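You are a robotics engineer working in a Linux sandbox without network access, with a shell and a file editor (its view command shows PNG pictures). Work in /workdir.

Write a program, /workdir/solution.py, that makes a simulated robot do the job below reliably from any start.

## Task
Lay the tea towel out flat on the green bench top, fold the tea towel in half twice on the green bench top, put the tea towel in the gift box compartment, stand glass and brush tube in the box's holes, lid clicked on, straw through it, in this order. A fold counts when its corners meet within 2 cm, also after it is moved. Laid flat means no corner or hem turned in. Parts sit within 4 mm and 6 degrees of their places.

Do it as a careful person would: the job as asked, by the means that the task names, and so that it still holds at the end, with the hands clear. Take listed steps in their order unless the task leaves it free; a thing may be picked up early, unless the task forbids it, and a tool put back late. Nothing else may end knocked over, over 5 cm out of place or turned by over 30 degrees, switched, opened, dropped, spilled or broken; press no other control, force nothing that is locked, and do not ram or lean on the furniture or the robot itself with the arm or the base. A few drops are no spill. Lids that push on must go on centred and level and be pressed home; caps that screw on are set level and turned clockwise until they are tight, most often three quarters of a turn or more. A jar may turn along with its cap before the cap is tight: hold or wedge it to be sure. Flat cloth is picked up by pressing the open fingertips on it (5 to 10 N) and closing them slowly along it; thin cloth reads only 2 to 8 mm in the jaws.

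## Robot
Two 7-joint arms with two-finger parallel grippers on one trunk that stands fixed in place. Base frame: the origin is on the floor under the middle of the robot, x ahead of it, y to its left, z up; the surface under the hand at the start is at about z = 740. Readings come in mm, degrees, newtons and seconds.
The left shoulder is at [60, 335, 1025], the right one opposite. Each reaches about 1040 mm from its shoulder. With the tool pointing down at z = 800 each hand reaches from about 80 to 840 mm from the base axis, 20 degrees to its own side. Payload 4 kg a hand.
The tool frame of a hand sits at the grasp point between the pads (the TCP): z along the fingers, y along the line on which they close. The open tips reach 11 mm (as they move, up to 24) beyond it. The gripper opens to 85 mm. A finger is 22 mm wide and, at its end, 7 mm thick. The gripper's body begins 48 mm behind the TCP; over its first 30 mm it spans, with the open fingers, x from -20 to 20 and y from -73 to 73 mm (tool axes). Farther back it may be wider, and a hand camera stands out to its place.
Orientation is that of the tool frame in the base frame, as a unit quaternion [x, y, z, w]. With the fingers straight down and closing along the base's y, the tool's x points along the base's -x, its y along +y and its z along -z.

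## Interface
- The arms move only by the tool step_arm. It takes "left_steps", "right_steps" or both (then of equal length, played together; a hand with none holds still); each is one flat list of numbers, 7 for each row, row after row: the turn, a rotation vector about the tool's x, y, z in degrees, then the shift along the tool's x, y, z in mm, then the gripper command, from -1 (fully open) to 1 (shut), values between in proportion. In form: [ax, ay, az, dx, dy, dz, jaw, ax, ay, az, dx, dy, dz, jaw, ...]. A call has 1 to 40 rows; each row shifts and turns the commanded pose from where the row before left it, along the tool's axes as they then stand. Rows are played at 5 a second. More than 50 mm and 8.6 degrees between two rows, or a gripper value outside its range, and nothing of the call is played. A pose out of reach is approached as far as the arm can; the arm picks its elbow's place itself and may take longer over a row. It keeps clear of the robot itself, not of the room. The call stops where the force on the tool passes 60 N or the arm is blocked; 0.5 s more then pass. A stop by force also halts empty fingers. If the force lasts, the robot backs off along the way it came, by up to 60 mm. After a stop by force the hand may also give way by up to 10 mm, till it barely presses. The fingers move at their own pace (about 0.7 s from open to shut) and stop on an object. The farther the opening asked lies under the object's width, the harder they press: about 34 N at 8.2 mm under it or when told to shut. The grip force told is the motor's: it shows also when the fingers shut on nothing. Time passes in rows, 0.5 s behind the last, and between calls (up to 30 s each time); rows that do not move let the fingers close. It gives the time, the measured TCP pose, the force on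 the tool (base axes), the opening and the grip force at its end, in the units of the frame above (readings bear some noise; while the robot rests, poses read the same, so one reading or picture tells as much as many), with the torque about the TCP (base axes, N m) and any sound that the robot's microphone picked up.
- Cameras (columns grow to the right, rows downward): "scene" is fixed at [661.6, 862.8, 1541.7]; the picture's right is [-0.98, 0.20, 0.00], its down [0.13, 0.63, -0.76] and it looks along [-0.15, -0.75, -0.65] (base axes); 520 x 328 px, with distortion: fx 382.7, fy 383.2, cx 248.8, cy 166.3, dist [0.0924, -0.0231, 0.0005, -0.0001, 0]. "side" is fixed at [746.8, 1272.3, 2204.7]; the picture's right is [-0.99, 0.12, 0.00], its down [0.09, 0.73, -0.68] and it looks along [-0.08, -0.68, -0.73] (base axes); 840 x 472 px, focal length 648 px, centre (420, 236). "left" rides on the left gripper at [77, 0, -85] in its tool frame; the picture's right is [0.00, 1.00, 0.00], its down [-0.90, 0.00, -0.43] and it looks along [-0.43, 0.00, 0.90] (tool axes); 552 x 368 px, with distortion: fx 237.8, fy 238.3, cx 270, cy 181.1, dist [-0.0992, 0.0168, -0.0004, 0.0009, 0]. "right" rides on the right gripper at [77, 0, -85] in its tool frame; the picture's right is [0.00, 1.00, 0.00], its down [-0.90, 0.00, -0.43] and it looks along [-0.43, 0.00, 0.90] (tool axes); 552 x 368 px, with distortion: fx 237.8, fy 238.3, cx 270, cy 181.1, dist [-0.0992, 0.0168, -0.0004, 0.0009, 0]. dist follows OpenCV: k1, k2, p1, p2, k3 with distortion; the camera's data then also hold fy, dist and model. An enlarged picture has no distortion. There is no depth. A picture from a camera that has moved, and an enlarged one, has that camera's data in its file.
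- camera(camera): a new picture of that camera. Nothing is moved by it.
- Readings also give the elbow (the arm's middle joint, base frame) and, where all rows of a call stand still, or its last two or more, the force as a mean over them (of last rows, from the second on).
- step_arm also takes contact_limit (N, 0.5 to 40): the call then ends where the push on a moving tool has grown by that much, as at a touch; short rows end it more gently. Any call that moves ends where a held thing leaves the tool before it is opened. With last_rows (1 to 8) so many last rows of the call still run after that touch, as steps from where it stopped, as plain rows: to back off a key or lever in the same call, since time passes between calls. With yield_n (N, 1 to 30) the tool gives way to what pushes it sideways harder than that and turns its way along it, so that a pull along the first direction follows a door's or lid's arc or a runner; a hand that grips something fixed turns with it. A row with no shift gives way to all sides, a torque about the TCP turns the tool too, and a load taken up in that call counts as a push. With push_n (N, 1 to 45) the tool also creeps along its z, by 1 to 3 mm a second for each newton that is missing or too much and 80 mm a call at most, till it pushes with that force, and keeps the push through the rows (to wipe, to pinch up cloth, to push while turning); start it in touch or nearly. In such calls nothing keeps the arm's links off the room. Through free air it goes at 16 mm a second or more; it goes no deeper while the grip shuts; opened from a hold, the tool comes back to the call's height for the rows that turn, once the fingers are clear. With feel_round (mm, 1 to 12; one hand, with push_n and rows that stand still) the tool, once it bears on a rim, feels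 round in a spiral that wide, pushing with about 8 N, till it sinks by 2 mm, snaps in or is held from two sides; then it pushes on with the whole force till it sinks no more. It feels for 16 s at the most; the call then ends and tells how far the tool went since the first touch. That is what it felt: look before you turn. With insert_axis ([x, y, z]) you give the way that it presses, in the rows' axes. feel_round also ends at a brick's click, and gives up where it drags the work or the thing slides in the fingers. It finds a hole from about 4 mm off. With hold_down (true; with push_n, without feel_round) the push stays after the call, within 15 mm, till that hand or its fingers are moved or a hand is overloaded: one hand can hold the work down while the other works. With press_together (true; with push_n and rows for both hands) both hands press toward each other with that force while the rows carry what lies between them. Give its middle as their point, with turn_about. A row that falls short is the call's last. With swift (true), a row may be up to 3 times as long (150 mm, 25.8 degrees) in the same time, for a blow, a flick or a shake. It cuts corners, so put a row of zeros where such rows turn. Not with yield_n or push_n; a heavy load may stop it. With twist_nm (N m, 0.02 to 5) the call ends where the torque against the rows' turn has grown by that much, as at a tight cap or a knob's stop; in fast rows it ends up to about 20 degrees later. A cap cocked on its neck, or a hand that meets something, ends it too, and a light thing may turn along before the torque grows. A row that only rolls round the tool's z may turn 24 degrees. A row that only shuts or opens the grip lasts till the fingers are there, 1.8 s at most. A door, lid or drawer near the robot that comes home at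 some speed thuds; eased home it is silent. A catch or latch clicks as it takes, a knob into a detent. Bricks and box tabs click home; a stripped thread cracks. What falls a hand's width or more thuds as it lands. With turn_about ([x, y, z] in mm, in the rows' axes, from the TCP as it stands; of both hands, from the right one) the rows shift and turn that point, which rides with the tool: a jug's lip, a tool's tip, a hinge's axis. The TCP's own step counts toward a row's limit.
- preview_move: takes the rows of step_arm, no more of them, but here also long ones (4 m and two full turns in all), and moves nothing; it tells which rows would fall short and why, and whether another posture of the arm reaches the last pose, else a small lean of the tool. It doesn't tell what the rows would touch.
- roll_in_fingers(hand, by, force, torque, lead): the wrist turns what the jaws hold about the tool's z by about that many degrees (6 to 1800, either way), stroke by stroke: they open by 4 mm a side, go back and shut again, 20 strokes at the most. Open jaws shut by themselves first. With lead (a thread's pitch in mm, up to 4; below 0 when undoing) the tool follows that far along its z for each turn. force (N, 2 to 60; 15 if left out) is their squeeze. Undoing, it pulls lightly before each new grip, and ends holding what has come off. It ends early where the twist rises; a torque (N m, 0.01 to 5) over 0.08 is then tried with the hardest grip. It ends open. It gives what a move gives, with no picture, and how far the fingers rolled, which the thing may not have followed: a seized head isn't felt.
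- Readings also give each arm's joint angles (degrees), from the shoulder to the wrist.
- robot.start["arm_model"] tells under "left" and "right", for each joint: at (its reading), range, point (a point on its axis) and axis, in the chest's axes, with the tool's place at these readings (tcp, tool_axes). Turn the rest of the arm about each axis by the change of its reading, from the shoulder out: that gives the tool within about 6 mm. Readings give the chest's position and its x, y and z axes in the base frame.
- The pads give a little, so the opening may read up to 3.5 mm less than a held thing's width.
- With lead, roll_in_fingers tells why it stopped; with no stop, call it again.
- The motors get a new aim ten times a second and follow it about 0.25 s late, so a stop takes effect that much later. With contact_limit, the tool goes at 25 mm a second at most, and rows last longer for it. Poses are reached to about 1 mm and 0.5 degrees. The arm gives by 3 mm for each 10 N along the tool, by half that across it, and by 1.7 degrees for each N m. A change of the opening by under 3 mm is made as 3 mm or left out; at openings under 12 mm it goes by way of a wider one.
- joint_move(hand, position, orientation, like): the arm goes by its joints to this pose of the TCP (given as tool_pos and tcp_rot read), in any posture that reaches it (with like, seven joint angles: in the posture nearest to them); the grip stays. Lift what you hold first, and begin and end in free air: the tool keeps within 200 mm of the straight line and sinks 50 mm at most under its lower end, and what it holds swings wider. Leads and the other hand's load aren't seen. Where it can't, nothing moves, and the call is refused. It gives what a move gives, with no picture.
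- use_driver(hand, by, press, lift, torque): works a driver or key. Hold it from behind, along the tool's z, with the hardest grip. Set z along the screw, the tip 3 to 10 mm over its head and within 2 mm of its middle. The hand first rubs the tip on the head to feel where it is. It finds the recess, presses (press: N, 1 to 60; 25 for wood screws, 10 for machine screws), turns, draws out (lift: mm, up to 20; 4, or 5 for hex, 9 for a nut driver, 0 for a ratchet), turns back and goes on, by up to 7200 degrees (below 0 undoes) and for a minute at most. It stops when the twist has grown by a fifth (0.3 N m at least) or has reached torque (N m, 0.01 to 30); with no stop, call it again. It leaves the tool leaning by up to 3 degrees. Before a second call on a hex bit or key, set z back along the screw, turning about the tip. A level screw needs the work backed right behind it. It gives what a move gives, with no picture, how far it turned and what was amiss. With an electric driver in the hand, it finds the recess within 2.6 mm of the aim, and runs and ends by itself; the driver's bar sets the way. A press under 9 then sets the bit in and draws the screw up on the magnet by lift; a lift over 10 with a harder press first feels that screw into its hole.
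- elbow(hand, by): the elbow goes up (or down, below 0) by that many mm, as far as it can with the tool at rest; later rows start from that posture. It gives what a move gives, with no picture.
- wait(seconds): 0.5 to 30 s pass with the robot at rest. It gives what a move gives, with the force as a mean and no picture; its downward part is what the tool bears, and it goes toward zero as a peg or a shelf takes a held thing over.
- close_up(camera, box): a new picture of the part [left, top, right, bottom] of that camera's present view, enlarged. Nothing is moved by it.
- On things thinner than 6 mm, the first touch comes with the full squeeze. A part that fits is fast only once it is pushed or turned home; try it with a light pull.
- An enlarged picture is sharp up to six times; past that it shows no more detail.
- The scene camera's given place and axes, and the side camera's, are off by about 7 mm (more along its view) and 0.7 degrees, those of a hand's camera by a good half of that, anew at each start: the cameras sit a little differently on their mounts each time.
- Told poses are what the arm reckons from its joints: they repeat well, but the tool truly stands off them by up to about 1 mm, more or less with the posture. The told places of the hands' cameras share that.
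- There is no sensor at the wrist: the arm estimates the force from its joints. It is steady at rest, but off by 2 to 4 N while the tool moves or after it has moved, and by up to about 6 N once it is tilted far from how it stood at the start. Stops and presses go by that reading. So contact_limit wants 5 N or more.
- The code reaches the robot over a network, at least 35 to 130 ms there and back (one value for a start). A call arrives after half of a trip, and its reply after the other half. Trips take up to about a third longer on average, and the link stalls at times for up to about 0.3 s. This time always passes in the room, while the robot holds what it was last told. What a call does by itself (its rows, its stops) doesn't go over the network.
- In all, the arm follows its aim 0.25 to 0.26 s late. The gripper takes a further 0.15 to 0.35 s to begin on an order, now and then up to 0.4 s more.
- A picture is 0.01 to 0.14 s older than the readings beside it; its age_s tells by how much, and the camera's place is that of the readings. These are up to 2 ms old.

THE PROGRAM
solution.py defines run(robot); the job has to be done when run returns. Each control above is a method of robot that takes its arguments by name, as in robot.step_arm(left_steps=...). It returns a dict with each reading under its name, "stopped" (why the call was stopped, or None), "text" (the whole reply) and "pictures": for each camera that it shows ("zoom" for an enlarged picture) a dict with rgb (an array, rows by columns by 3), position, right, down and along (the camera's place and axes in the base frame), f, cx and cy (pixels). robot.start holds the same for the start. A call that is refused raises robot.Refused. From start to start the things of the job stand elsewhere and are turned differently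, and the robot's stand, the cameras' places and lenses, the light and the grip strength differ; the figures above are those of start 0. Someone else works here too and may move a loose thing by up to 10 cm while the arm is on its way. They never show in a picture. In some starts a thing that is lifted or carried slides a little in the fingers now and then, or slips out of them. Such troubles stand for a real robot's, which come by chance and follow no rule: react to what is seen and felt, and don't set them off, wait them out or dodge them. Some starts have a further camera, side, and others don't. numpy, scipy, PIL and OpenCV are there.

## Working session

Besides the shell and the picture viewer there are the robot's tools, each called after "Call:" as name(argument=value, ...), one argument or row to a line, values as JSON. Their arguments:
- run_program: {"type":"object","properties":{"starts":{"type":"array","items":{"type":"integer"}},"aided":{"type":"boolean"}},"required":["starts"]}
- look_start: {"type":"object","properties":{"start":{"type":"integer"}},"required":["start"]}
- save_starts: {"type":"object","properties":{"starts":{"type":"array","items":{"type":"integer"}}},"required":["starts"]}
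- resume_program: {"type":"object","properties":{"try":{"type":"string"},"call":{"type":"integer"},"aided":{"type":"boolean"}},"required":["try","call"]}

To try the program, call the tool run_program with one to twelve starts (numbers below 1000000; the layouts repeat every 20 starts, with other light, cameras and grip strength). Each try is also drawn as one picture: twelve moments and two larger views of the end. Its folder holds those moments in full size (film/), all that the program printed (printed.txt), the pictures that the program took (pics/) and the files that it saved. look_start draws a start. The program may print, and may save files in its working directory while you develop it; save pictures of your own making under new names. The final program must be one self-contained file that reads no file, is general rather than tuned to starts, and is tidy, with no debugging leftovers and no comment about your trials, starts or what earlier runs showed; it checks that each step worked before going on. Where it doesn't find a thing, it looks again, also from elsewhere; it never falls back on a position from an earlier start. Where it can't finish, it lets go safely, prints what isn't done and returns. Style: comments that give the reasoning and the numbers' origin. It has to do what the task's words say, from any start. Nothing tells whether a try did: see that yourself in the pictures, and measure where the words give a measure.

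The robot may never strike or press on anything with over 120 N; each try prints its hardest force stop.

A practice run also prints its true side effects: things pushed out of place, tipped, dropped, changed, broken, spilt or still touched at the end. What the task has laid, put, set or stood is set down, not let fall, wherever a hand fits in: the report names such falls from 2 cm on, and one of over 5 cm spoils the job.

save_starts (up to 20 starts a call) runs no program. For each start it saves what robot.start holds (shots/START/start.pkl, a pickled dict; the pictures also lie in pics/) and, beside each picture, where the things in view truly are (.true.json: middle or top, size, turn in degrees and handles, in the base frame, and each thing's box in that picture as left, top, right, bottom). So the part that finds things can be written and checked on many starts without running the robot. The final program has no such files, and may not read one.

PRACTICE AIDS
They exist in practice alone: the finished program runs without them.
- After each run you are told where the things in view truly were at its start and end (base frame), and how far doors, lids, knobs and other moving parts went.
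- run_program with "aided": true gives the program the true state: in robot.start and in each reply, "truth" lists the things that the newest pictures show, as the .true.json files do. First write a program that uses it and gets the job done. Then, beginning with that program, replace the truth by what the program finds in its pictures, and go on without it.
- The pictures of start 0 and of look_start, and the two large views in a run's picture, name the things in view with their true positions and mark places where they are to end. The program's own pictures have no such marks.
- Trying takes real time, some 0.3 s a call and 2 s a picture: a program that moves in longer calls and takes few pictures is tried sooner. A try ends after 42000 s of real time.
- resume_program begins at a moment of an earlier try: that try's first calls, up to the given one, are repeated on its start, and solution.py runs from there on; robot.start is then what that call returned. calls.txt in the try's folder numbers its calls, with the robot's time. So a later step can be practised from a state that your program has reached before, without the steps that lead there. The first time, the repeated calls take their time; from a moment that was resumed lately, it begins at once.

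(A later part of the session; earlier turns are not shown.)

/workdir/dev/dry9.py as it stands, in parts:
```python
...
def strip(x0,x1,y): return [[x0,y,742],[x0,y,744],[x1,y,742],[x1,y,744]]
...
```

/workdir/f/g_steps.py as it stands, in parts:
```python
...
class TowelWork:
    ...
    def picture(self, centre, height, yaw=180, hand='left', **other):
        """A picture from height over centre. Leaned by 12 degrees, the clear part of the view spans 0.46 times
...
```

```bash
cd /workdir && sed -n 880,1290p /tmp/final.py
```

```text
    xy, height = arms.tip('left')[:2], arms.tip('left')[2] - BENCH
    arms.move(left=[tip_aim('left', xy, height + up, aim[3], 24, share * aim[4:6]) for up, share in ((40, 0.8), (130, 0))], speed=35)


# ---------------------------------------------------------------- the towel's steps
# The towel is worked on the free part of the bench, to the left of box and tray. The distances in
# the paths follow from its size: it hangs about 500 long from a corner, 270 from a long hem, 122
# from its middle line and 190 from its second crease.

CLAMP_Y = 640  # here the robot's stand leaves room under the bench's edge
FLOOR = BENCH + 4  # of the box
SLANT = heading([LONG, SHORT])  # of the towel's diagonal against its long side
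PATIENCE = 2000  # seconds for the towel; one go at it takes about 300


class TowelWork:

    def __init__(self, arms, eyes, box, tray):
        self.arms, self.eyes, self.curl_limit = arms, eyes, 11
        for place in ((300, 660), (260, 620), (350, 700)):
            arms.move(left=view_aim(place, 1080, 180, 12))
            self.edge = bench_edge(eyes.ahead())
            if self.edge:
                break
        else:
            raise Failed("the bench's edge was not found")
        self.keep_clear_of(box, tray)

    def time_left(self):
        return self.arms.state['time_s'] < PATIENCE

    def keep_clear_of(self, box, tray):
        self.box, self.tray = box, tray
        self.y0 = max(190, np.vstack([box.corners, tray.corners])[:, 1].max() + 55)  # room for a hand beside them
        while gap(np.array([[self.edge + 400, self.y0 - 30]]), box.corners)[0] < 35:  # and to stroke out the far corner
            self.y0 += 5
        self.middle = np.array([self.edge + 225, self.y0 + LONG / 2])  # of the towel when it is laid flat
        self.aside = np.array([self.edge + 150, self.y0 - 280, 1030, -135, 0, 0, 85])  # for the right hand

    def picture(self, centre, height, yaw=180, hand='left', **other):
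        """A picture from height over centre. Leaned by 12 degrees, the clear part of the view spans 0.46 times
        the height ahead and back and 0.8 times it to each side. For reach, the hand looks on from further back."""
        for tilt in range(12, 40, 3):
            aim = view_aim(centre + height * np.tan(np.radians(tilt - 12)) * toward(yaw), BENCH + height, yaw, tilt)
            if length(aim[:3] - WRIST_BACK * finger_axis(aim[4:6]) - SHOULDER[hand]) < WRIST_REACH - 15:
                break
        hover(self.arms, {hand: aim, **other})
        return self.eyes.ahead(hand)

    def look(self, centre, height, z=CLOTH_TOP, overhang=0, **view):
        towel = Towel(self.picture(centre, height, **view), centre, self.edge - overhang, self.box, z)
        return towel

    def find(self, near, height=430, **options):
        """The whole towel, seen from about above its middle; looks from higher up and elsewhere if need be."""
        elsewhere = [(near, 540), ((self.edge + 200, 550), 540), ((self.edge + 450, 550), 500), ((self.edge + 300, 100), 540)]
        for place, high in [(near, height)] + elsewhere:
            towel = self.look(place, high, right=self.aside, **options)
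            if towel.seen and not towel.whole:
                towel = self.look(towel.centre, high, **options)
            if towel.seen and towel.whole:
                return towel
        raise Failed('the towel was not found')

    # ------------------------------------------------------------ laying it flat

    def in_reach(self, points):
        """Where the left hand can pinch with its fingers about upright, clear of the box and of the tray's tall parts."""
        distance = np.linalg.norm(points - SHOULDER['left'][:2], axis=1)
        return ((distance > 250) & (distance < 715) & (points[:, 0] > self.edge + 15)
                & (gap(points, self.box.corners) > 40) & (gap(points, self.tray.corners) > 85))

    def draw_out(self):
        """Lifts the towel that the left hand holds till it hangs free, and drags it down on the bench, away from
        the right hand. Gives the way of the drag."""
        arms = self.arms
        start, end = np.array([self.edge + 130, self.y0 + 10]), np.array([min(self.edge + 490, 725), min(self.y0 + 560, 800)])
        along, here = unit(end - start), arms.tip('left')[:2]
        high = lambda xy: tip_aim('left', xy, 548, 180 + heading(along), lean=30 * unit(xy - SHOULDER['left'][:2]))
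        # It is hoisted over the free bench, where it does no harm should it slip; from the box, it goes past the tray.
        hoist = [high(here), high(np.array([here[0], self.y0 + 60]))] if here[1] < self.y0 - 70 else [high(start + 140 * along)]
        lead(arms, [arms.lifted('left', BENCH + 150), *hoist], 45)
        lead(arms, high(start + 12 * along), 40, rest=3)
        lead(arms, tip_aim('left', end, 28, 180 + heading(along)), 38)
        return along

    def loosen(self, xy, level):
        """Undoes folds: a pinch on top takes only the uppermost layer, and the others fall open under it."""
        take(self.arms, lambda more: {'left': Pinch(xy, xy, 180 + heading(xy - SHOULDER['left'][:2]), 52 + 8 * more, level)})
        self.draw_out()
        set_down(self.arms, 'left')

    def stretch(self, tip, way, enough):
        """Draws the towel out by a corner that points along way. If it comes to lie longer than enough, its tail is
        the opposite corner, and the right hand takes that. Else the towel is set down. Gives its length."""
        arms = self.arms
        # The corner has to point to the camera's side, which leads in the drag; else the cloth wraps round the fingers.
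        middle = 180 + heading(tip - SHOULDER['left'][:2])  # of the wrist's range
        yaw = np.clip(nearest(180 + heading(way), middle), middle - 155, middle + 155)
        take(arms, lambda more: {'left': tip_pinch(tip, way, yaw, more)})
        along = self.draw_out()
        held = arms.tip('left')[:2]
        near = held - 450 * along
        towel = self.look(near, 330, yaw=heading(near - SHOULDER['right'][:2]) - 180, hand='right')
        tail = towel.farthest(-along) if towel.seen else held
        if length(tail - held) < enough:
            set_down(arms, 'left')
        else:
            # The right hand leans here and bears only on its fingertips' rear edges, so it takes hold further in.
            # Turned far from its arm's heading, it would have to lean its wrist against the left shoulder.
            way, middle = unit(towel.pointing(tail) + unit(tail - held)), heading(tail - SHOULDER['right'][:2]) - 180
            yaw = np.clip(nearest(heading(way), middle, 180), middle - 25, middle + 25)
            take(arms, lambda more: {'right': tip_pinch(tail - 7 * way, way, yaw, more)})
        return length(tail - held)

    def open_up(self):
        """The hands hold a diagonal. Hung from it and dragged down, the towel shows its other corners as two peaks.
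        The upper one shares a long hem with one end of the diagonal, and by that hem the towel is laid open.
        Tells whether the left end of the diagonal became the left end of that hem."""
        arms, line = self.arms, Line(self.arms)
        angle, span = 58, min(464, line.span + 12)  # at this heading either hem is in reach
        end = np.array([self.edge + 35, self.y0 + 25]) + span / 2 * toward(angle)
        # Under a taut diagonal the peaks curl and land turned in, so it is slack till they trail on the bench.
        at = lambda back, height, slack: [*(end + back * toward(angle - 90)), height, angle, span - slack, 0]
        line.go([[KEEP, KEEP, 110, KEEP, KEEP, 0], at(335, 280, 45)], 40, rest=2)
        line.go([at(160, 142, 45), at(0, 16, 0)], 32)
        set_down(arms, 'left')
        towel = self.look((self.edge + 290, self.y0 + 220), 430)
        if not towel.seen:
            raise Failed('the towel was not found')

        def peak(tip, way):
            ring = [point for point in towel.outline if 345 < length(point - tip) < 445]
            if not ring:
                raise Failed('no third corner was found')
            corner = max(ring, key=lambda point: point @ way)
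            return corner, unit(tip - corner)

        # The upper layer shows all its stripes and the lower one few, and the two slant opposite ways.
        left_on_top = towel.stripes_slant(angle) < 0.07
        if left_on_top:
            corner, along = peak(arms.tip('right')[:2], toward(angle - 65))
            take(arms, lambda more: {'left': hem_pinch(corner, along, -left_of(along), 240, more)})
        else:
            tip = towel.farthest(toward(angle + 10))
            way = unit(towel.pointing(tip) + toward(angle))
            corner, along = peak(tip - 24 * way, toward(angle - 115))
            set_down(arms, 'right')
            take(arms, lambda more: {'left': tip_pinch(tip, way, nearest(180 + heading(way), 240), more),
                                     'right': hem_pinch(corner, along, left_of(along), -90, more)})
        # Smoothing will then draw it toward the corner that is held by the hem, so it is given room on that side.
        self.lay(Line(arms), self.middle[1] + (0 if left_on_top else 45))
        return not left_on_top

    def lay(self, line, y):
        """Lets the towel hang from a long hem and drags it away from the robot over the bench's edge, which
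        turns the lower hem back."""
        at = lambda x, height, tilt=0: [self.edge + x, y, height, 90, LONG - 59, tilt]  # held inside its corners
        line.go([[KEEP, KEEP, 130, KEEP, KEEP, 0], at(75, 317), at(-30, 307), at(-30, 217)], 38, rest=3)
        # The last of the hem is let go a little over the bench, so that its pinched edge unrolls before it touches.
        line.go([at(65, 202), at(332, 38, 20)], 26)
        line.let_go([(0, 0, 0, 36), (2, 0, 24, 72), (4, 0, 48, 72), (6, 0, 72, 72), (10, 40, 72, 72)])

    def smooth(self, towel, tip_was_left):
        """Strokes out the far corners, which were held. The one held by its tip may have left a ridge along
        the diagonal, which a pull at the other one draws out. The hand keeps 25 mm off the box."""
        frame, (sides, skew) = towel.frame(Y), towel.measures()
        pull = 22 if abs(skew) > 10 or min(sides[[1, 3]]) < LONG - 15 else 0
        corners = []
        for far, near in ((0, 1), (3, 2)) if tip_was_left else ((3, 2), (0, 1)):
            out = unit(unit(frame[far] - frame[near]) + unit(frame[far] - frame[3 - far]))
            room = gap(frame[far] + np.outer([20, 20 + pull], out), self.box.corners) > 25
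            if room[0]:
                corners.append((frame[far], out, pull if room[1] else 0))
            pull = 0
        stroke(self.arms, corners)

    def is_flat(self, towel, skew_limit=20):
        """A flat corner shows a patch of 400 to 600 square mm; a hem that is turned in takes 20 mm off a side."""
        sides, skew = towel.measures()
        return (towel.area > 0.97 * LONG * SHORT and min(map(towel.corner_patch, towel.corners(Y))) > 340
                and min(sides[[0, 2]]) > SHORT - 12 and min(sides[[1, 3]]) > LONG - 18 and abs(skew) < skew_limit)

    def curl(self, towel, end):
        """How high a corner stands up at the left (1) or right (-1) end. From above the middle a raised corner
        looks like a flat one; seen from beyond the end, it falls back against its hems."""
        out = end * towel.axis * np.sign(towel.axis[1])
        other = self.look(towel.centre + 320 * out, 430, right=PARKED)
        if not other.seen:
            raise Failed('the towel was not found')
        heights = []
        for aside in (left_of(out), -left_of(out)):
            corner = towel.farthest(out + aside)
            slopes = [(corner - view.eye[:2]) @ (out + aside) / (view.eye[2] - BENCH) for view in (towel, other)]
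            heights.append((towel.jut(towel.centre, out, aside) - other.jut(towel.centre, out, aside)) / (slopes[0] - slopes[1]))
        return max(heights)

    def lay_flat(self):
        """Looks and takes the step that the towel's state asks for, until it lies flat. Gives its corners:
        right far, right near, left near, left far."""
        near, enough = (self.edge + 210, 450), 468  # its diagonal lies about 490 long from the fingers, a long hem 410
        strokes, short_draws, tip_was_left, same_diagonal = 0, 0, False, False
        while self.time_left():
            towel = self.find(near)
            share, corners = towel.area / (LONG * SHORT), towel.corners(Y)
            lies_open = share > 0.75 and abs(towel.axis[1]) > 0.85 and length(towel.centre - self.middle) < 170
            if lies_open and strokes and self.is_flat(towel):
                # A corner that stands up would be turned in by the folds or by the finger that goes under it.
                if all(self.curl(towel, end) < self.curl_limit for end in (1, -1)):
                    return corners
                self.curl_limit += 1.5  # a crease can be too set to go
            elif lies_open and share > 0.9 and strokes < 2 + self.is_flat(towel, 28):
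                self.smooth(towel, tip_was_left)
                near, strokes = towel.centre, strokes + 1
                continue
            strokes = 0
            if short_draws > 1 or 0.88 * towel.long * towel.wide < towel.area < 0.6 * LONG * SHORT:
                self.loosen(towel.centre, 2)
                near, short_draws = (self.edge + 350, 620), 0
                continue
            # Begun at one of its right corners, an open towel comes to lie the other way round, so that the corners
            # which were held hang free. A diagonal gets a second turn only if it has not left the towel skewed.
            same_diagonal = not same_diagonal and abs(towel.measures()[1]) < 13
            tip = corners[int(tip_was_left == same_diagonal)]
            known = lies_open and self.in_reach(tip[None] - 24 * towel.pointing(tip))[0]
            if not known:
                tip = towel.tongue(self.in_reach)
            needed = 425 if known else enough
            drawn = self.stretch(tip, towel.pointing(tip), needed)
            short_draws = (short_draws + 1) * (drawn < min(435, needed))
            if drawn < needed:
                near, enough = (self.edge + 350, 600), max(enough - 10, 440)
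            else:
                near, tip_was_left = self.middle, self.open_up()
        raise Failed('the towel does not lie flat')

    # ------------------------------------------------------------ folding

    def fold_once(self, corners):
        """Lifts the towel by its middle line, so that its halves hang together, and drags them over the bench's
        edge, which keeps their corners from turning in."""
        right, left = corners[:2].mean(0), corners[2:].mean(0)
        along = unit(left - right)
        across = heading(corners[0] - corners[1] + corners[3] - corners[2])
        spots = {'right': (right + 22 * along, across - 90), 'left': (left - 22 * along, across + 270)}
        take(self.arms, lambda more: {hand: Pinch(at, at, yaw, 46) for hand, (at, yaw) in spots.items()})
        line = Line(self.arms)
        y = self.middle[1]
        at = lambda x, height, tilt: [self.edge + x, y, height, 90, line.span - 2, -tilt]
        line.go([[KEEP, KEEP, 160, KEEP, line.span - 2, 0], at(20, 160, 0), at(-34, 155, 0)], 36, rest=3)
        line.go([at(-34, 75, 12), at(40, 55, 25), at(120, 35, 35), at(190, 20, 35), at(215, 12, 35)], 20)
        line.let_go([(0, 0, 0, 26)] + [(0.57 * up, 0.82 * up, 26, 26) for up in (2, 6, 20, 45, 85)])  # along the fingers
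        strip = self.find((self.edge + 160, y), 380)
        # The round of the crease adds about 9 mm; a lower corner that stuck out by 12 mm more would show here.
        upper_corners = min(strip.corner_patch(corner) for corner in strip.corners(Y)[1:3])
        if strip.long > LONG + 22 or strip.wide > SHORT / 2 + 20 or upper_corners < 340:
            raise Failed('the first fold is askew')
        return strip

    def at_edge(self, x, z):
        """The folded towel where it lies before the place for taking it, about x ahead."""
        towel = self.look((x, CLAMP_Y), 400, z, overhang=50, yaw=250, right=self.aside)
        return towel if towel.seen and towel.whole else self.find((x, CLAMP_Y), z=z, overhang=50)

    def strip_to_edge(self, strip, side):
        """Slides the strip round, its hems to that side, and on till 24 mm of it stand out over the bench's edge.
        Gives the hems' corner at that end."""
        yaw = nearest(heading(strip.axis), 90, 180) + 90
        slide(self.arms, [*strip.centre, yaw], [self.edge + 290, CLAMP_Y - 20, 180 - 90 * side], 0.5)
        x, ends = self.edge + 290, [self.edge + 20, self.edge - 24]  # the first pull also straightens it
        for attempt in range(5):
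            strip = self.at_edge(x, CLOTH_TOP)
            corners = strip.corners(X)[:2]
            axis = rectangle(strip.outline[strip.outline[:, 0] < corners[:, 0].min() + 230])[1]
            middle, along, end = corners.mean(0), toward(nearest(heading(axis), 0, 90)), ends[min(attempt, 1)]
            # An end that droops seems to reach only just beyond the edge.
            if attempt > 1 and end - 8 < middle[0] < self.edge and abs(middle[1] - CLAMP_Y) < 30:
                return corners[int(side > 0)]
            slide(self.arms, [*(middle + 55 * along), 180 + heading(along)], [end + 55, CLAMP_Y, 180], 0.5)
            x = end + LONG / 2
        raise Failed("the towel could not be slid to the bench's edge")

    def fold_again(self, strip, side):
        """A pinch would shift the layers. So one end of the strip is taken where it stands out over the
        bench's edge, and laid over on the other end. The hems come to lie on the left (side 1) or right (-1)."""
        arms, edge = self.arms, self.edge
        beside = 62 * side  # from the hems to the fingers; nearer to them, the corners flop over
        at = np.array([edge - 6, self.strip_to_edge(strip, side)[1] - beside])
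        clamp(arms, at)
        held = lambda xy, height, tilt: tip_aim('left', xy, height, 270, lean=tilt * X)
        arc = lambda keys: [held(at + ahead * X, height, tilt) for ahead, height, tilt in between(keys, 3)]
        # First back, which draws the other end within reach of a hand that points toward the robot.
        lead(arms, arc([(0, 8, 57), (-64, 60, 55), (-142, 100, 50), (-85, 170, 20), (-10, 165, 0), (95, 110, -12)]), 30, rest=2)
        rest = Towel(self.eyes.close(at + 215 * X, BENCH + 7, 125), at + 215 * X, at[0] + 175, z=BENCH + 7)
        if not rest.seen:
            raise Failed("the strip's other end was not found")
        corner = rest.farthest(X + side * Y)
        end = rest.outline[abs(rest.outline[:, 1] - corner[1] + 35 * side) < 25, 0].max()
        # The flap in the jaws lands about 20 mm beyond them.
        goal = np.array([end - 20, corner[1] - beside])
        # The flap has to fall forward, so the hand leans as far as its wrist can follow while it draws out.
        wrist = lambda tilt: length([*(goal + 26 * X), BENCH + 20] - (WRIST_BACK + 24) * finger_axis(-tilt * X) - SHOULDER['left'])
        tilt = next((tilt for tilt in range(46, 25, -1) if wrist(tilt) < 712), 25)
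        lead(arms, arc([(95, 110, -12), (150, 50, -tilt)]), 30)
        lead(arms, held(goal, 10, -tilt), 14)
        unclamp(arms)
        stack = self.find(corner - [105, 70 * side], 330, z=BENCH + 10)
        outermost = stack.farthest(X + side * Y)
        patch = stack.corner_patch(outermost)
        # Lower layers that stick out by 10 mm swell the corner's patch to 770; a flap that overshoots moves the corner.
        if stack.long > LONG / 2 + 14 or stack.wide > SHORT / 2 + 14 or not 400 < patch < 770 or length(outermost - corner) > 14:
            raise Failed('the second fold is askew')
        return stack

    # ------------------------------------------------------------ into the box

    def corners_to_edge(self, stack, side):
        """Slides the stack round till its four corners stand out over the bench's edge by 34 mm, its diagonal
        square to that. Gives their place."""
        slant = -side * SLANT
        turn = 180 * side + slant - nearest(heading(stack.axis), 0, 180)
        slide(self.arms, [*stack.centre, 190 - turn / 2], [self.edge + 155, CLAMP_Y, 190 + turn / 2], 1.5)
        for attempt in range(4):
            stack = self.at_edge(self.edge + (100 if attempt else 155), BENCH + 8)
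            along = toward(nearest(heading(stack.axis), slant, 180))
            corner = stack.corners(along)[int(side < 0)]
            if attempt and -42 < corner[0] - self.edge < -12 and abs(corner[1] - CLAMP_Y) < 30:
                return corner
            offset = 85 * along + 70 * side * left_of(along)
            goal = [self.edge - 34, CLAMP_Y] + turned(offset, slant - heading(along))
            slide(self.arms, [*(corner + offset), 180 + heading(along)], [*goal, 180 + slant], 1.5)
        raise Failed("the towel could not be slid to the bench's edge")

    def way_in(self, side):
        """How a stack with its hems to that side is to lie in the box, same side up: how far its diagonal turns off
        the way from the left shoulder, which it should follow for reach, and the heading of its length."""
        outward = heading(self.box.compartment - SHOULDER['left'][:2])
        along = nearest(heading(self.box.axis) + 90, outward - side * SLANT, 180)
        return abs(along + side * SLANT - outward), along

    def put_in_box(self, stack, side):
        """Takes the stack by its four corners, which keeps them together, and drags it down into the compartment."""
        arms = self.arms
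        at = np.array([self.edge - 6, self.corners_to_edge(stack, side)[1]])
        hangs = np.hypot(LONG, SHORT) / 2 - 28
        clamp(arms, at)
        rise = [(0, 8, 57), (-4, 120, 35), (66, hangs + 90, 10)]
        lead(arms, [tip_aim('left', at + ahead * X, height, 270, lean=tilt * X) for ahead, height, tilt in between(rise, 3)], 40)
        self.keep_clear_of(*survey(arms, self.eyes, 'right'))
        arms.move(right=PARKED)
        middle, along = self.box.compartment, self.way_in(side)[1]
        way, yaw = toward(along + side * SLANT), along + side * SLANT + 270
        end = middle + 22 * toward(along) - (hangs - 28) / 2 * way  # off the middle, to leave the hand some room
        over = lambda ahead, height, tilt: tip_aim('left', end + ahead * way, height, yaw, lean=tilt * way)
        beside_box = tip_aim('left', np.array([end[0], self.y0 + 100]), hangs + 110, (270 + yaw) / 2)
        lead(arms, [beside_box, over(100, hangs + 110, 10), over(hangs + 45, hangs + 85, 10), over(hangs + 45, hangs + 10, 10)], 40, rest=3)
        keys = [(hangs + 45, hangs + 10, 10), (hangs - 20, hangs + 5, 10), (hangs * 0.55, hangs * 0.55, 22), (25, 38, 33), (0, 18, 33)]
        lead(arms, [over(*key) for key in between(keys, 3)], 22)
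        unclamp(arms)
        stripes = self.stripes_in_box()
        # The stack's stripes span about 220 by 135 mm.
        if not len(stripes) or max(abs(np.subtract(rectangle(stripes)[2:], [220, 135]))) > 22:
            raise Failed('the towel does not lie folded in the box')

    def stripes_in_box(self):
        """The points in and close round the compartment that show the towel's red stripes, if there are any to speak of."""
        grid = square(self.box.compartment, 200, 1.)
        yaw = 180 + heading(self.box.compartment - SHOULDER['left'][:2])
        red = is_red(self.picture(self.box.compartment, 400, yaw).colour(grid, FLOOR + 8))
        offsets = grid - self.box.compartment
        red &= (abs(offsets @ self.box.axis) < 125) & (abs(offsets @ left_of(self.box.axis)) < 165)
        return grid[red & (red.sum() > 300)]

    # ------------------------------------------------------------ starting afresh

    def lay_down(self):
        """Lays the towel on the free bench if a hand still holds it, and brings both hands up."""
        arms = self.arms
        holder = next((hand for hand in HANDS if holds(arms, hand)), None)
        rests = {'left': [self.edge + 200, 780, 1050, 180, 0, 0, 85], 'right': PARKED}
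        for hand in HANDS:
            if hand != holder:
                arms.move(may_stop=True, **{hand: arms.shifted(hand, opening=max(34, arms.aim[hand][6]))})
                arms.home(hand)
                arms.move(**{hand: rests[hand]})
        if holder:
            at = lambda x, y, height: tip_aim(holder, np.array([self.edge + x, self.y0 + y]), height, 225 if holder == 'left' else -135)
            arms.move(may_stop=True, speed=38, **{holder: [arms.lifted(holder, arms.aim[holder][2] + 80), at(170, 110, 480), at(300, 210, 30)]})
            set_down(arms, holder)
            arms.home(holder)

    def take_out_of_box(self):
        self.keep_clear_of(*survey(self.arms, self.eyes))
        stripes = self.stripes_in_box()
        if len(stripes):
            offset = turned(rectangle(stripes)[0] - self.box.compartment, -heading(self.box.axis))
            self.loosen(self.box.compartment + turned(offset.clip([-40, -65], [40, 65]), heading(self.box.axis)), 7)


def pack_towel(arms, eyes, box, tray):
    """Whatever step fails, the towel is put down and begun anew."""
    work, trouble = TowelWork(arms, eyes, box, tray), None
    for _ in range(10):
        try:
            if trouble:
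                work.lay_down()
                work.take_out_of_box()
            # Turned over on its way into the box, the stack would have its layers shift by 10 mm; so it is folded to suit.
            side = min((1, -1), key=work.way_in)
            strip = work.fold_once(work.lay_flat())
            return work.put_in_box(work.fold_again(strip, side), side)
```

```bash
cd /workdir && sed -n 1290,1600p /tmp/final.py
```

```text
            return work.put_in_box(work.fold_again(strip, side), side)
        except (Failed, ValueError) as error:  # the latter where an outline lacks the part that is looked for
            trouble = error
            if not work.time_left():
                break
    work.lay_down()
    raise trouble


# ---------------------------------------------------------------- glass, tube, lid and straw
# The left hand takes every part leaned by CAMERA_TILT. That adds 130 mm to its reach, and its camera
# looks straight down on the part in the jaws and on the place ahead. In the tray the fingers point
# from the lid's end to the tube's, which keeps the hand's body off the tall straw. The parts are
# round, so the hand may turn about the vertical on the way.

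# top: the feature on its top; tall and wide: its size; home: its usual place along the tray. The
# jaws come with the opening gap and take it depth below its top, ahead mm beyond the TCP. Its foot
# is carried at the height travels, enters the feature place and comes to rest at the height rests.
Part = namedtuple('Part', 'top tall wide home gap depth ahead travels place rests')
GLASS_STANDING = GLASS._replace(z=FLOOR + 112)
LID_ON = LID._replace(z=GLASS_STANDING.z + 9)
GLASS_PART = Part(GLASS, 112, 56, -18, 80, 30, 0, 835, BIG_HOLE, FLOOR)  # taken under its shoulder
TUBE_PART = Part(TUBE, 112, 21, 108, 42, 16, 0, 915, SMALL_HOLE, FLOOR)  # travels over the straw
LID_PART = Part(LID, 17, 55, -100, 68, 6, 15.5, 885, GLASS_STANDING, GLASS_STANDING.z - 8)  # by the pads' ends
STRAW_PART = Part(STRAW, 155, 8, 52, 30, 7, 0, 893, LID_ON, FLOOR + 5)  # little of it stands out of the lid


def leaned(point, way, opening=KEEP, more=0):
    return np.array([*point, 180 + heading(way), *((CAMERA_TILT + more) * way), opening])


def way_at(xy):
    """The way for the fingers to point at a place in the box: to the right as in the tray, which keeps the
    wrist from folding over the shoulder, and only as far outward as the reach at the straw's height asks."""
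    outward = heading(xy - SHOULDER['left'][:2])
    for angle in np.linspace(min(outward, -80), outward, 20):
        if length([*xy, 1045] - WRIST_BACK * finger_axis(CAMERA_TILT * toward(angle)) - SHOULDER['left']) < 660:
            break
    return toward(angle)


def gripped(arms, part):
    return abs(arms.opening('left') - part.wide + 1) < 3.5  # the pads give a little


def look_down(arms, eyes, thing, near, way):
    """Looks at a feature from close above; if it is not there, searches as far round as it may have been moved."""
    def look(xy, height, places, reach):
        aim = view_aim(xy, height, 180 + heading(way), opening=KEEP)
        arms.move(left=[arms.shifted('left', dz=max(0, 940 - arms.aim['left'][2])), np.r_[aim[:2], max(aim[2], 940), aim[3:]], aim])
        sights = [find_round(eyes.close(place, thing.z, reach + thing.radius), thing, place, reach) for place in places]
        return max(filter(None, sights), key=lambda sight: sight.share, default=None)

    low = max(thing.z + 165, 1030)
    sight = look(near - 12 * way, low, [near], 45)
    for back in (50, 0, 100):  # from each of these, the fingers hide another part of the bench
        if not sight:
            sight = look(near - back * way, 1130, square(near, 85, 85).reshape(-1, 2), 60)
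            sight = sight and look(sight.xy - 12 * way, low, [sight.xy], 45)
    if not sight:
        raise Failed(thing.name + ' was not found')
    return sight


def pick(arms, eyes, part, near, way):
    """Takes a part with the fingers pointing along way and lifts it straight out. Gives the aim it was taken at."""
    for _ in range(4):
        near = look_down(arms, eyes, part.top, near, way).xy
        grip = leaned([*near, part.top.z - part.depth] - part.ahead * finger_axis(CAMERA_TILT * way), way, part.gap)
        over = grip + [0, 0, part.depth + 32, 0, 0, 0, 0]
        arms.move(left=over, speed=30)
        sight = find_round(eyes.close(near, part.top.z, 20 + part.top.radius), part.top, near, 4, share=0.45)
        if not sight or length(sight.xy - near) > 3:
            continue  # moved since the look
        if not arms.move(left=grip, speed=8, contact_limit=10, may_stop=True):
            arms.move(left=arms.shifted('left', opening=0), rest=2)
            if gripped(arms, part):
                lift = part.travels - (part.top.z - part.tall)
                arms.move(left=[arms.shifted('left', dz=30), arms.shifted('left', dz=lift)], speed=[12, 35])
                if gripped(arms, part):
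                    return grip
        arms.move(left=[arms.shifted('left', opening=part.gap), raised('left', over, arms.aim['left'][2])], speed=20)
    raise Failed(part.top.name + ' could not be gripped')


def foot_in_hand(arms, eyes, part):
    """Where the middle of the held part's foot is, from the TCP."""
    if not gripped(arms, part):
        raise Failed(part.top.name + ' slipped out of the fingers')
    tcp = arms.position('left')
    top = tcp + part.ahead * finger_axis(arms.aim['left'][4:6]) + [0, 0, part.depth]
    if part is not STRAW_PART:  # its dark bore does not show between the dark fingers
        picture = eyes.close(top[:2], top[2], 22 + part.top.radius)
        heights = top[2] - np.arange(0, part.depth + 11, 5)  # it may have slid down as far as the pads' ends
        sights = [(sight, z) for z in heights if (sight := find_round(picture, part.top, top[:2], 12, z, share=0.4))]
        if sights:
            # The tube's cap is too small to tell its distance: the least slide that fits is taken for it.
            sight, z = sights[0] if part is TUBE_PART else max(sights, key=lambda found: found[0].share)
            true_z = z if part is TUBE_PART else sight.z
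            seen = np.array([*picture.place(picture.pixel(sight.xy, z), true_z), true_z])
            if length(seen - top) > 4:  # this look is good to 3 mm and the grip to 1 mm
                top = seen
    return top - [0, 0, part.tall] - tcp


def tube_swing(arms, eyes, foot, way):
    """The tube is held by its cap and may swing in the jaws. Over the brown insert, the front edge of
    its green foot tells by how many degrees it hangs back."""
    point, ahead = arms.position('left') + foot, np.arange(-12, 26, 0.5)
    strip = point[:2] + ahead[:, None, None] * way + np.array([-2, 0, 2])[:, None] * left_of(way)
    green = is_green(eyes.close(point[:2], point[2], 35).colour(strip, point[2]).mean(1))
    back = TUBE.radius - max(ahead[green], default=ahead[0])
    return np.degrees(back / -foot[2]) if abs(back) > 2 else 0  # the look is good to 1 mm


def sinks(arms, part, foot):
    """Lowers the held part until it touches, and on if that was only a rub in the hole. Tells whether it
    has come down to its rest."""
    height, speed = part.place.z, 2 if part is STRAW_PART else 5  # a stop comes late, and a knock tilts the straw
    while True:
        arms.move(left=arms.shifted('left', dz=part.rests - 4 - foot[2] - arms.aim['left'][2]), speed=speed, contact_limit=8, may_stop=True)
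        before, height = height, arms.position('left')[2] + foot[2]
        if not part.rests + 5 < height < before - 2:
            return height < min(part.rests + 15, (part.rests + part.place.z) / 2)


# Steps of 4 mm, as the lid's bore takes the straw from 2.5 mm off; most of them along the fingers'
# way, in which the straw can tilt in the jaws.
HOPS = ((4, 0), (-4, 0), (2, 3.5), (-2, -3.5), (-2, 3.5), (2, -3.5), (8, 0), (-8, 0),
        (6, 3.5), (-6, -3.5), (-6, 3.5), (6, -3.5), (12, 0), (-12, 0))


def finds_way_in(arms, part, foot, near, way, spiral):
    """For a part that has landed beside its hole. The thin straw would stick on the lid and tilt if it
    were slid, so it is set down step by step; the others are felt in."""
    if part is not STRAW_PART:
        down = arms.rotation('left').inv().apply([0, 0, -1]).tolist()
        arms.move(left=arms.shifted('left'), rest=2, push_n=10, feel_round=spiral, insert_axis=down, may_stop=True)
        return sinks(arms, part, foot)
    for hop in HOPS:
        clear = max(arms.position('left')[2] + foot[2], part.place.z) + 6
        aim = leaned([*(near + turned(hop, heading(way))), clear] - foot, way)
        arms.move(left=[arms.lifted('left', aim[2]), aim], speed=6)
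        if sinks(arms, part, foot):
            return True
    return False


def set_in(arms, eyes, part, near):
    """Carries the held part to its place, lowers it in until it rests and lets go. Gives the place."""
    place = part.place
    for attempt in range(3):
        way = way_at(near)
        height = part.travels + part.tall - part.depth
        for search in (25, 150):
            # From this far back the held part does not hide the place.
            arms.move(left=leaned([*(near - (42 + place.radius) * way), height], way), speed=35)
            sight = find_round(eyes.close(near, place.z, search + place.radius), place, near, search)
            if sight:
                break
            height += 50
        if not sight:
            raise Failed(place.name + ' was not found')
        moved, near = length(sight.xy - near), sight.xy
        if moved > 25:
            continue  # look at it squarely first
        foot = foot_in_hand(arms, eyes, part)
        at = lambda z, more=0: leaned([*near, z] - foot, way, more=more)
        arms.move(left=[at(part.travels), at(place.z + 20)], speed=30)
        foot = foot_in_hand(arms, eyes, part)
        swing = tube_swing(arms, eyes, foot, way) if part is TUBE_PART else 0
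        arms.move(left=at(place.z + 16, swing), speed=10)
        if sinks(arms, part, foot) or finds_way_in(arms, part, foot, near, way, 4 + 3 * attempt):
            arms.move(left=[arms.shifted('left', opening=part.gap), arms.shifted('left', dz=part.depth + 45)], speed=15)
            return near
        arms.move(left=arms.shifted('left', dz=part.travels + part.tall - part.depth - arms.aim['left'][2]), speed=20)
    raise Failed(part.top.name + ' did not go into its place')


def put_back(arms, part, grip):
    """Returns the held part to where it was taken with this aim."""
    high = part.travels + part.tall - part.depth + 20
    at = lambda z: np.r_[grip[:2], z, grip[3:6], KEEP]
    arms.move(left=[arms.lifted('left', high), at(high), at(grip[2] + 40)], speed=30)
    arms.move(left=at(grip[2]), speed=5, contact_limit=8, may_stop=True)
    arms.move(left=[arms.shifted('left', opening=part.gap), arms.shifted('left', dz=120)], speed=20)


def check_standing(arms, eyes, part, place):
    """Looks whether a part stands at its place, and gives where it is seen."""
    top = part.top._replace(z=part.rests + part.tall)
    if part is STRAW_PART:
        # Seen from aside, the straw's grey top stands against the orange lid, clear of the bore.
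        arms.move(left=view_aim(place - 50 * way_at(place), top.z + 175, 180 + heading(way_at(place))))
        orange = is_orange(eyes.close(place, top.z, 40).colour(square(place, 2, 0.5), top.z)).mean()
        if orange > 0.7:
            raise Failed('the straw does not stand in the lid')
        return place
    sight = look_down(arms, eyes, top, place, way_at(place))
    # The light box may have slid along as a part was felt in. On the insert, a part would stand 26 mm higher.
    if length(sight.xy - place) > (8 if part is LID_PART else 25) or (part is not TUBE_PART and sight.z > top.z + 8):
        raise Failed(top.name + ' does not stand in its place')
    return sight.xy


def stand(arms, eyes, part, tray, near):
    """Takes a part from the tray to its place near a point, and gives where it stands."""
    lies = tray.centre + part.home * tray.axis
    for _ in range(3):
        grip = pick(arms, eyes, part, lies, tray.axis)
        arms.lost_at = lies = grip[:2]
        try:
            place = set_in(arms, eyes, part, near)
        except Failed as error:
            trouble = error
            if gripped(arms, part):
                put_back(arms, part, grip)
                continue
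            # It has slipped out: either into its place, or it is taken again where it fell.
            arms.move(left=[arms.shifted('left', dz=60), arms.shifted('left', dz=60, opening=part.gap)])
            lies, place = arms.lost_at, near
            if length(lies - near) > 25:
                continue
        return check_standing(arms, eyes, part, place)
    raise trouble


def snapped(arms):
    return 'snap' in arms.heard or 'click' in arms.heard


def press_lid(arms, xy):
    """Presses the lid with both fingertips, one on each side of its bore, until it clicks."""
    way = unit(xy - SHOULDER['left'][:2])
    lean = lean_to_reach('left', np.array([*xy, LID_ON.z + 50]), reach=650)
    # If the hand leans, the tips' lowest edges go on the lid's diameter, so that it is pressed level.
    sine = np.sin(np.radians(length(lean)))
    edge = tip_length(26) * finger_axis(lean) - (10 * np.array([*way, sine]) if sine > 0.02 else 0)
    at = lambda z: [*([*xy, z] - edge), 180 + heading(way), *lean, 26]
    arms.move(left=[at(LID_ON.z + 45), at(LID_ON.z + 14)], speed=25)
    arms.move(left=at(LID_ON.z - 5), speed=3, contact_limit=6, may_stop=True)
    down = arms.rotation('left').inv().apply([0, 0, -1]).tolist()
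    for force in (15, 25, 35, 45):
        arms.move(left=arms.shifted('left'), rest=8, push_n=force, insert_axis=down, may_stop=True)
        if snapped(arms):
            break
    arms.move(left=at(LID_ON.z + 50), speed=20)


def click_lid_on(arms, eyes, tray, glass):
    """Gives the lid's place. It is pressed home even if it has clicked as it was set on."""
    arms.heard = ''
    lid = stand(arms, eyes, LID_PART, tray, glass)
    for _ in range(3):
        press_lid(arms, lid)
        lid = check_standing(arms, eyes, LID_PART, lid)
        if snapped(arms):
            return lid
    raise Failed('the lid did not click on')


# ---------------------------------------------------------------- the job

def prepare(arms, eyes):
    """Finds box and tray and learns both cameras' mounts, once more if something was moved meanwhile."""
    box, tray = survey(arms, eyes)
    for hand in HANDS:
        for attempt in range(3):
            if attempt:
                box, tray = survey(arms, eyes)
            if hand == 'right':
                arms.move(left=[420, 450, 1080, 180, 0, 0, 85])
            if eyes.calibrate(hand, tray.centre):
                break
    arms.move(right=PARKED)
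    return box, tray


def let_go(arms):
    """After a failure: sets down whatever a hand still holds, and lifts both hands clear."""
    for hand in HANDS:
        if arms.aim[hand][6] == 0 and arms.opening(hand) > 0.9:
            arms.move(speed=10, contact_limit=8, may_stop=True, **{hand: arms.shifted(hand, dz=BENCH + 25 - arms.aim[hand][2])})
        arms.move(speed=20, may_stop=True, **{hand: [arms.shifted(hand, opening=min(85, arms.opening(hand) + 25)), arms.lifted(hand, 1000)]})


def run(robot):
    arms = Arms(robot)
    eyes = Eyes(arms)
    todo = ['the towel, folded twice, in the box', 'the glass in its hole', 'the brush tube in its hole',
            'the lid on the glass', 'the straw through the lid']
    try:
        pack_towel(arms, eyes, *prepare(arms, eyes))
        todo.pop(0)
        box, tray = survey(arms, eyes)
        glass = stand(arms, eyes, GLASS_PART, tray, box.big)
        todo.pop(0)
        stand(arms, eyes, TUBE_PART, tray, box.small)
        todo.pop(0)
        lid = click_lid_on(arms, eyes, tray, glass)
        todo.pop(0)
        stand(arms, eyes, STRAW_PART, tray, lid)
        print('The gift box is packed.')
    except Exception as error:
        print('Stopped: %s. Not done: %s.' % (error, '; '.join(todo)))
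        let_go(arms)
```

```bash
cd /workdir && grep -n "count, labels, stats, _" f/d_eyes.py; grep -n "_, labels, stats, middles" f/f_towel.py; grep -n "lambda more: {hand: Pinch" f/g_steps.py; grep -n -A6 "def look(self" f/g_steps.py; cat dev/strip.py; cat f/build.sh; cat f/t_run.py
```

```text
55:    count, labels, stats, _ = cv2.connectedComponentsWithStats(mask.astype(np.uint8))
114:        _, labels, stats, middles = cv2.connectedComponentsWithStats(self.white.astype(np.uint8), connectivity=4)
256:        take(self.arms, lambda more: {hand: Pinch(at, at, yaw, 46) for hand, (at, yaw) in spots.items()})
48:    def look(self, centre, height, z=CLOTH_TOP, overhang=0, **view):
49-        CFG['tag'] = tag = view.pop('tag')  #DBG
50-        towel = Towel(self.picture(centre, height, **view), centre, self.edge - overhang, self.box, z)
51-        t = self.eyes.fresh.get('tea towel'); c = towel.true = t and np.array(t['own_corners'])  #DBG
52-        log(f'LOOK {NSHOT[0]}', tag, 't', self.arms.state['time_s'], 'real', round(time.time() - T0), towel.seen and ['whole' * towel.whole, round(float(towel.area) / LONG / SHORT, 2), towel.centre.round().tolist(), round(heading(towel.axis)), round(towel.long), round(towel.wide)])  #DBG
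53-        if t: log('     true', c.astype(int).tolist(), 'open', str(t['lies_open']), 'top', t['top_z'], 'sides', [int(length(c[i] - c[(i + 1) % 4])) for i in range(4)], 'diag', int(length(c[0] - c[2])), int(length(c[1] - c[3])))  #DBG
54-        return towel
"""f/*.py without the debugging lines -> the given file"""
import glob,re,sys,ast,builtins
s='\n\n'.join(open(f).read() for f in sorted(glob.glob('/workdir/f/[a-s]_*.py')))
s='\n'.join(l.rstrip() for l in s.split('\n') if not l.rstrip().endswith('#DBG'))
s=re.sub(r", tag='\w+'",'',s)
s=re.sub(r'\n{4,}','\n\n\n',s)
s=re.sub(r'\n{3,}(?=    )','\n\n',s).rstrip()+'\n'
assert not re.search(r'\b(CFG|log|tag|DBG|NSHOT|T0|pickle|traceback|truth|fresh|time\.time)\b',s), re.findall(r'.*\b(?:CFG|log|tag|DBG|NSHOT|T0|pickle|traceback|truth|fresh)\b.*',s)
t=ast.parse(s)
stores={n.id for n in ast.walk(t) if isinstance(n,ast.Name) and not isinstance(n.ctx,ast.Load)}|{n.name for n in ast.walk(t) if isinstance(n,(ast.FunctionDef,ast.ClassDef,ast.ExceptHandler))}|{n.arg for n in ast.walk(t) if isinstance(n,ast.arg)}|{(n.asname or n.name) for n in ast.walk(t) if isinstance(n,ast.alias)}
loads={n.id for n in ast.walk(t) if isinstance(n,ast.Name) and isinstance(n.ctx,ast.Load)}; attrs={n.attr for n in ast.walk(t) if isinstance(n,ast.Attribute) and isinstance(n.ctx,ast.Load)}
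print('undefined',loads-stores-set(dir(builtins))); print('unused',sorted(x for x in stores-loads-attrs if x))
print('unused attrs',{n.attr for n in ast.walk(t) if isinstance(n,ast.Attribute) and isinstance(n.ctx,ast.Store)}-attrs)
# per function: local names that are stored but never read, or read but only stored in removed lines
glob_={n.id for b in t.body if isinstance(b,ast.Assign) for x in b.targets for n in ast.walk(x) if isinstance(n,ast.Name)}|{b.name for b in t.body if isinstance(b,(ast.FunctionDef,ast.ClassDef))}|{(n.asname or n.name) for n in ast.walk(t) if isinstance(n,ast.alias)}|set(dir(builtins))
for f in [b for b in t.body if isinstance(b,ast.FunctionDef)]+[m for b in t.body if isinstance(b,ast.ClassDef) for m in b.body if isinstance(m,ast.FunctionDef)]:
    st={n.id for n in ast.walk(f) if isinstance(n,ast.Name) and not isinstance(n.ctx,ast.Load)}|{n.arg for n in ast.walk(f) if isinstance(n,ast.arg)}|{n.name for n in ast.walk(f) if isinstance(n,(ast.FunctionDef,ast.ExceptHandler)) and n is not f}
    ld={n.id for n in ast.walk(f) if isinstance(n,ast.Name) and isinstance(n.ctx,ast.Load)}
    if ld-st-glob_ or st-ld-{'_','self',None}: print(f.name,'undefined',ld-st-glob_,'unused',st-ld-{'_','self',None})
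open(sys.argv[1],'w').write(s); print(s.count('\n'),'lines; longest',max(map(len,s.split('\n'))))
#!/bin/bash
# usage: build.sh tail [python lines]
cd /workdir/f; (cat [a-s]_*.py $1.py; echo "$2") > ../solution.py; python3 -m py_compile ../solution.py
PATIENCE = 1100
_run = run
def run(robot):
    try: _run(robot)
    except Exception: log('CRASH', traceback.format_exc())
```

```bash
cd /workdir && sed -i 's/    count, labels, stats, _ = cv2.connectedComponentsWithStats(mask/    _, labels, stats, _ = cv2.connectedComponentsWithStats(mask/' f/d_eyes.py && sed -i 's/_, labels, stats, middles = cv2.connectedComponentsWithStats(self.white/_, _, stats, middles = cv2.connectedComponentsWithStats(self.white/' f/f_towel.py && sed -i 's/lambda more: {hand: Pinch(at, at, yaw, 46)/lambda _: {hand: Pinch(at, at, yaw, 46)/' f/g_steps.py && python3 - <<'E'
s=open('/workdir/dev/strip.py').read()
s=s.replace("s=re.sub(r'\\n{4,}'","s=re.sub(r'towel = (Towel\\(self\\.picture.*)\\n +return towel',r'return \\1',s)\ns=re.sub(r'\\n{4,}'",1)
open('/workdir/dev/strip.py','w').write(s)
E
python3 dev/strip.py solution.py && grep -n -A2 "def look(self" solution.py && python3 -c "import solution; print(solution.PATIENCE)" && cp solution.py v/final044.py && cp -r f f044
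```

```text
undefined set()
unused ['_', '__init__', 'run']
unused attrs set()
1594 lines; longest 144
929:    def look(self, centre, height, z=CLOTH_TOP, overhang=0, **view):
930-        return Towel(self.picture(centre, height, **view), centre, self.edge - overhang, self.box, z)
931-
2000
```

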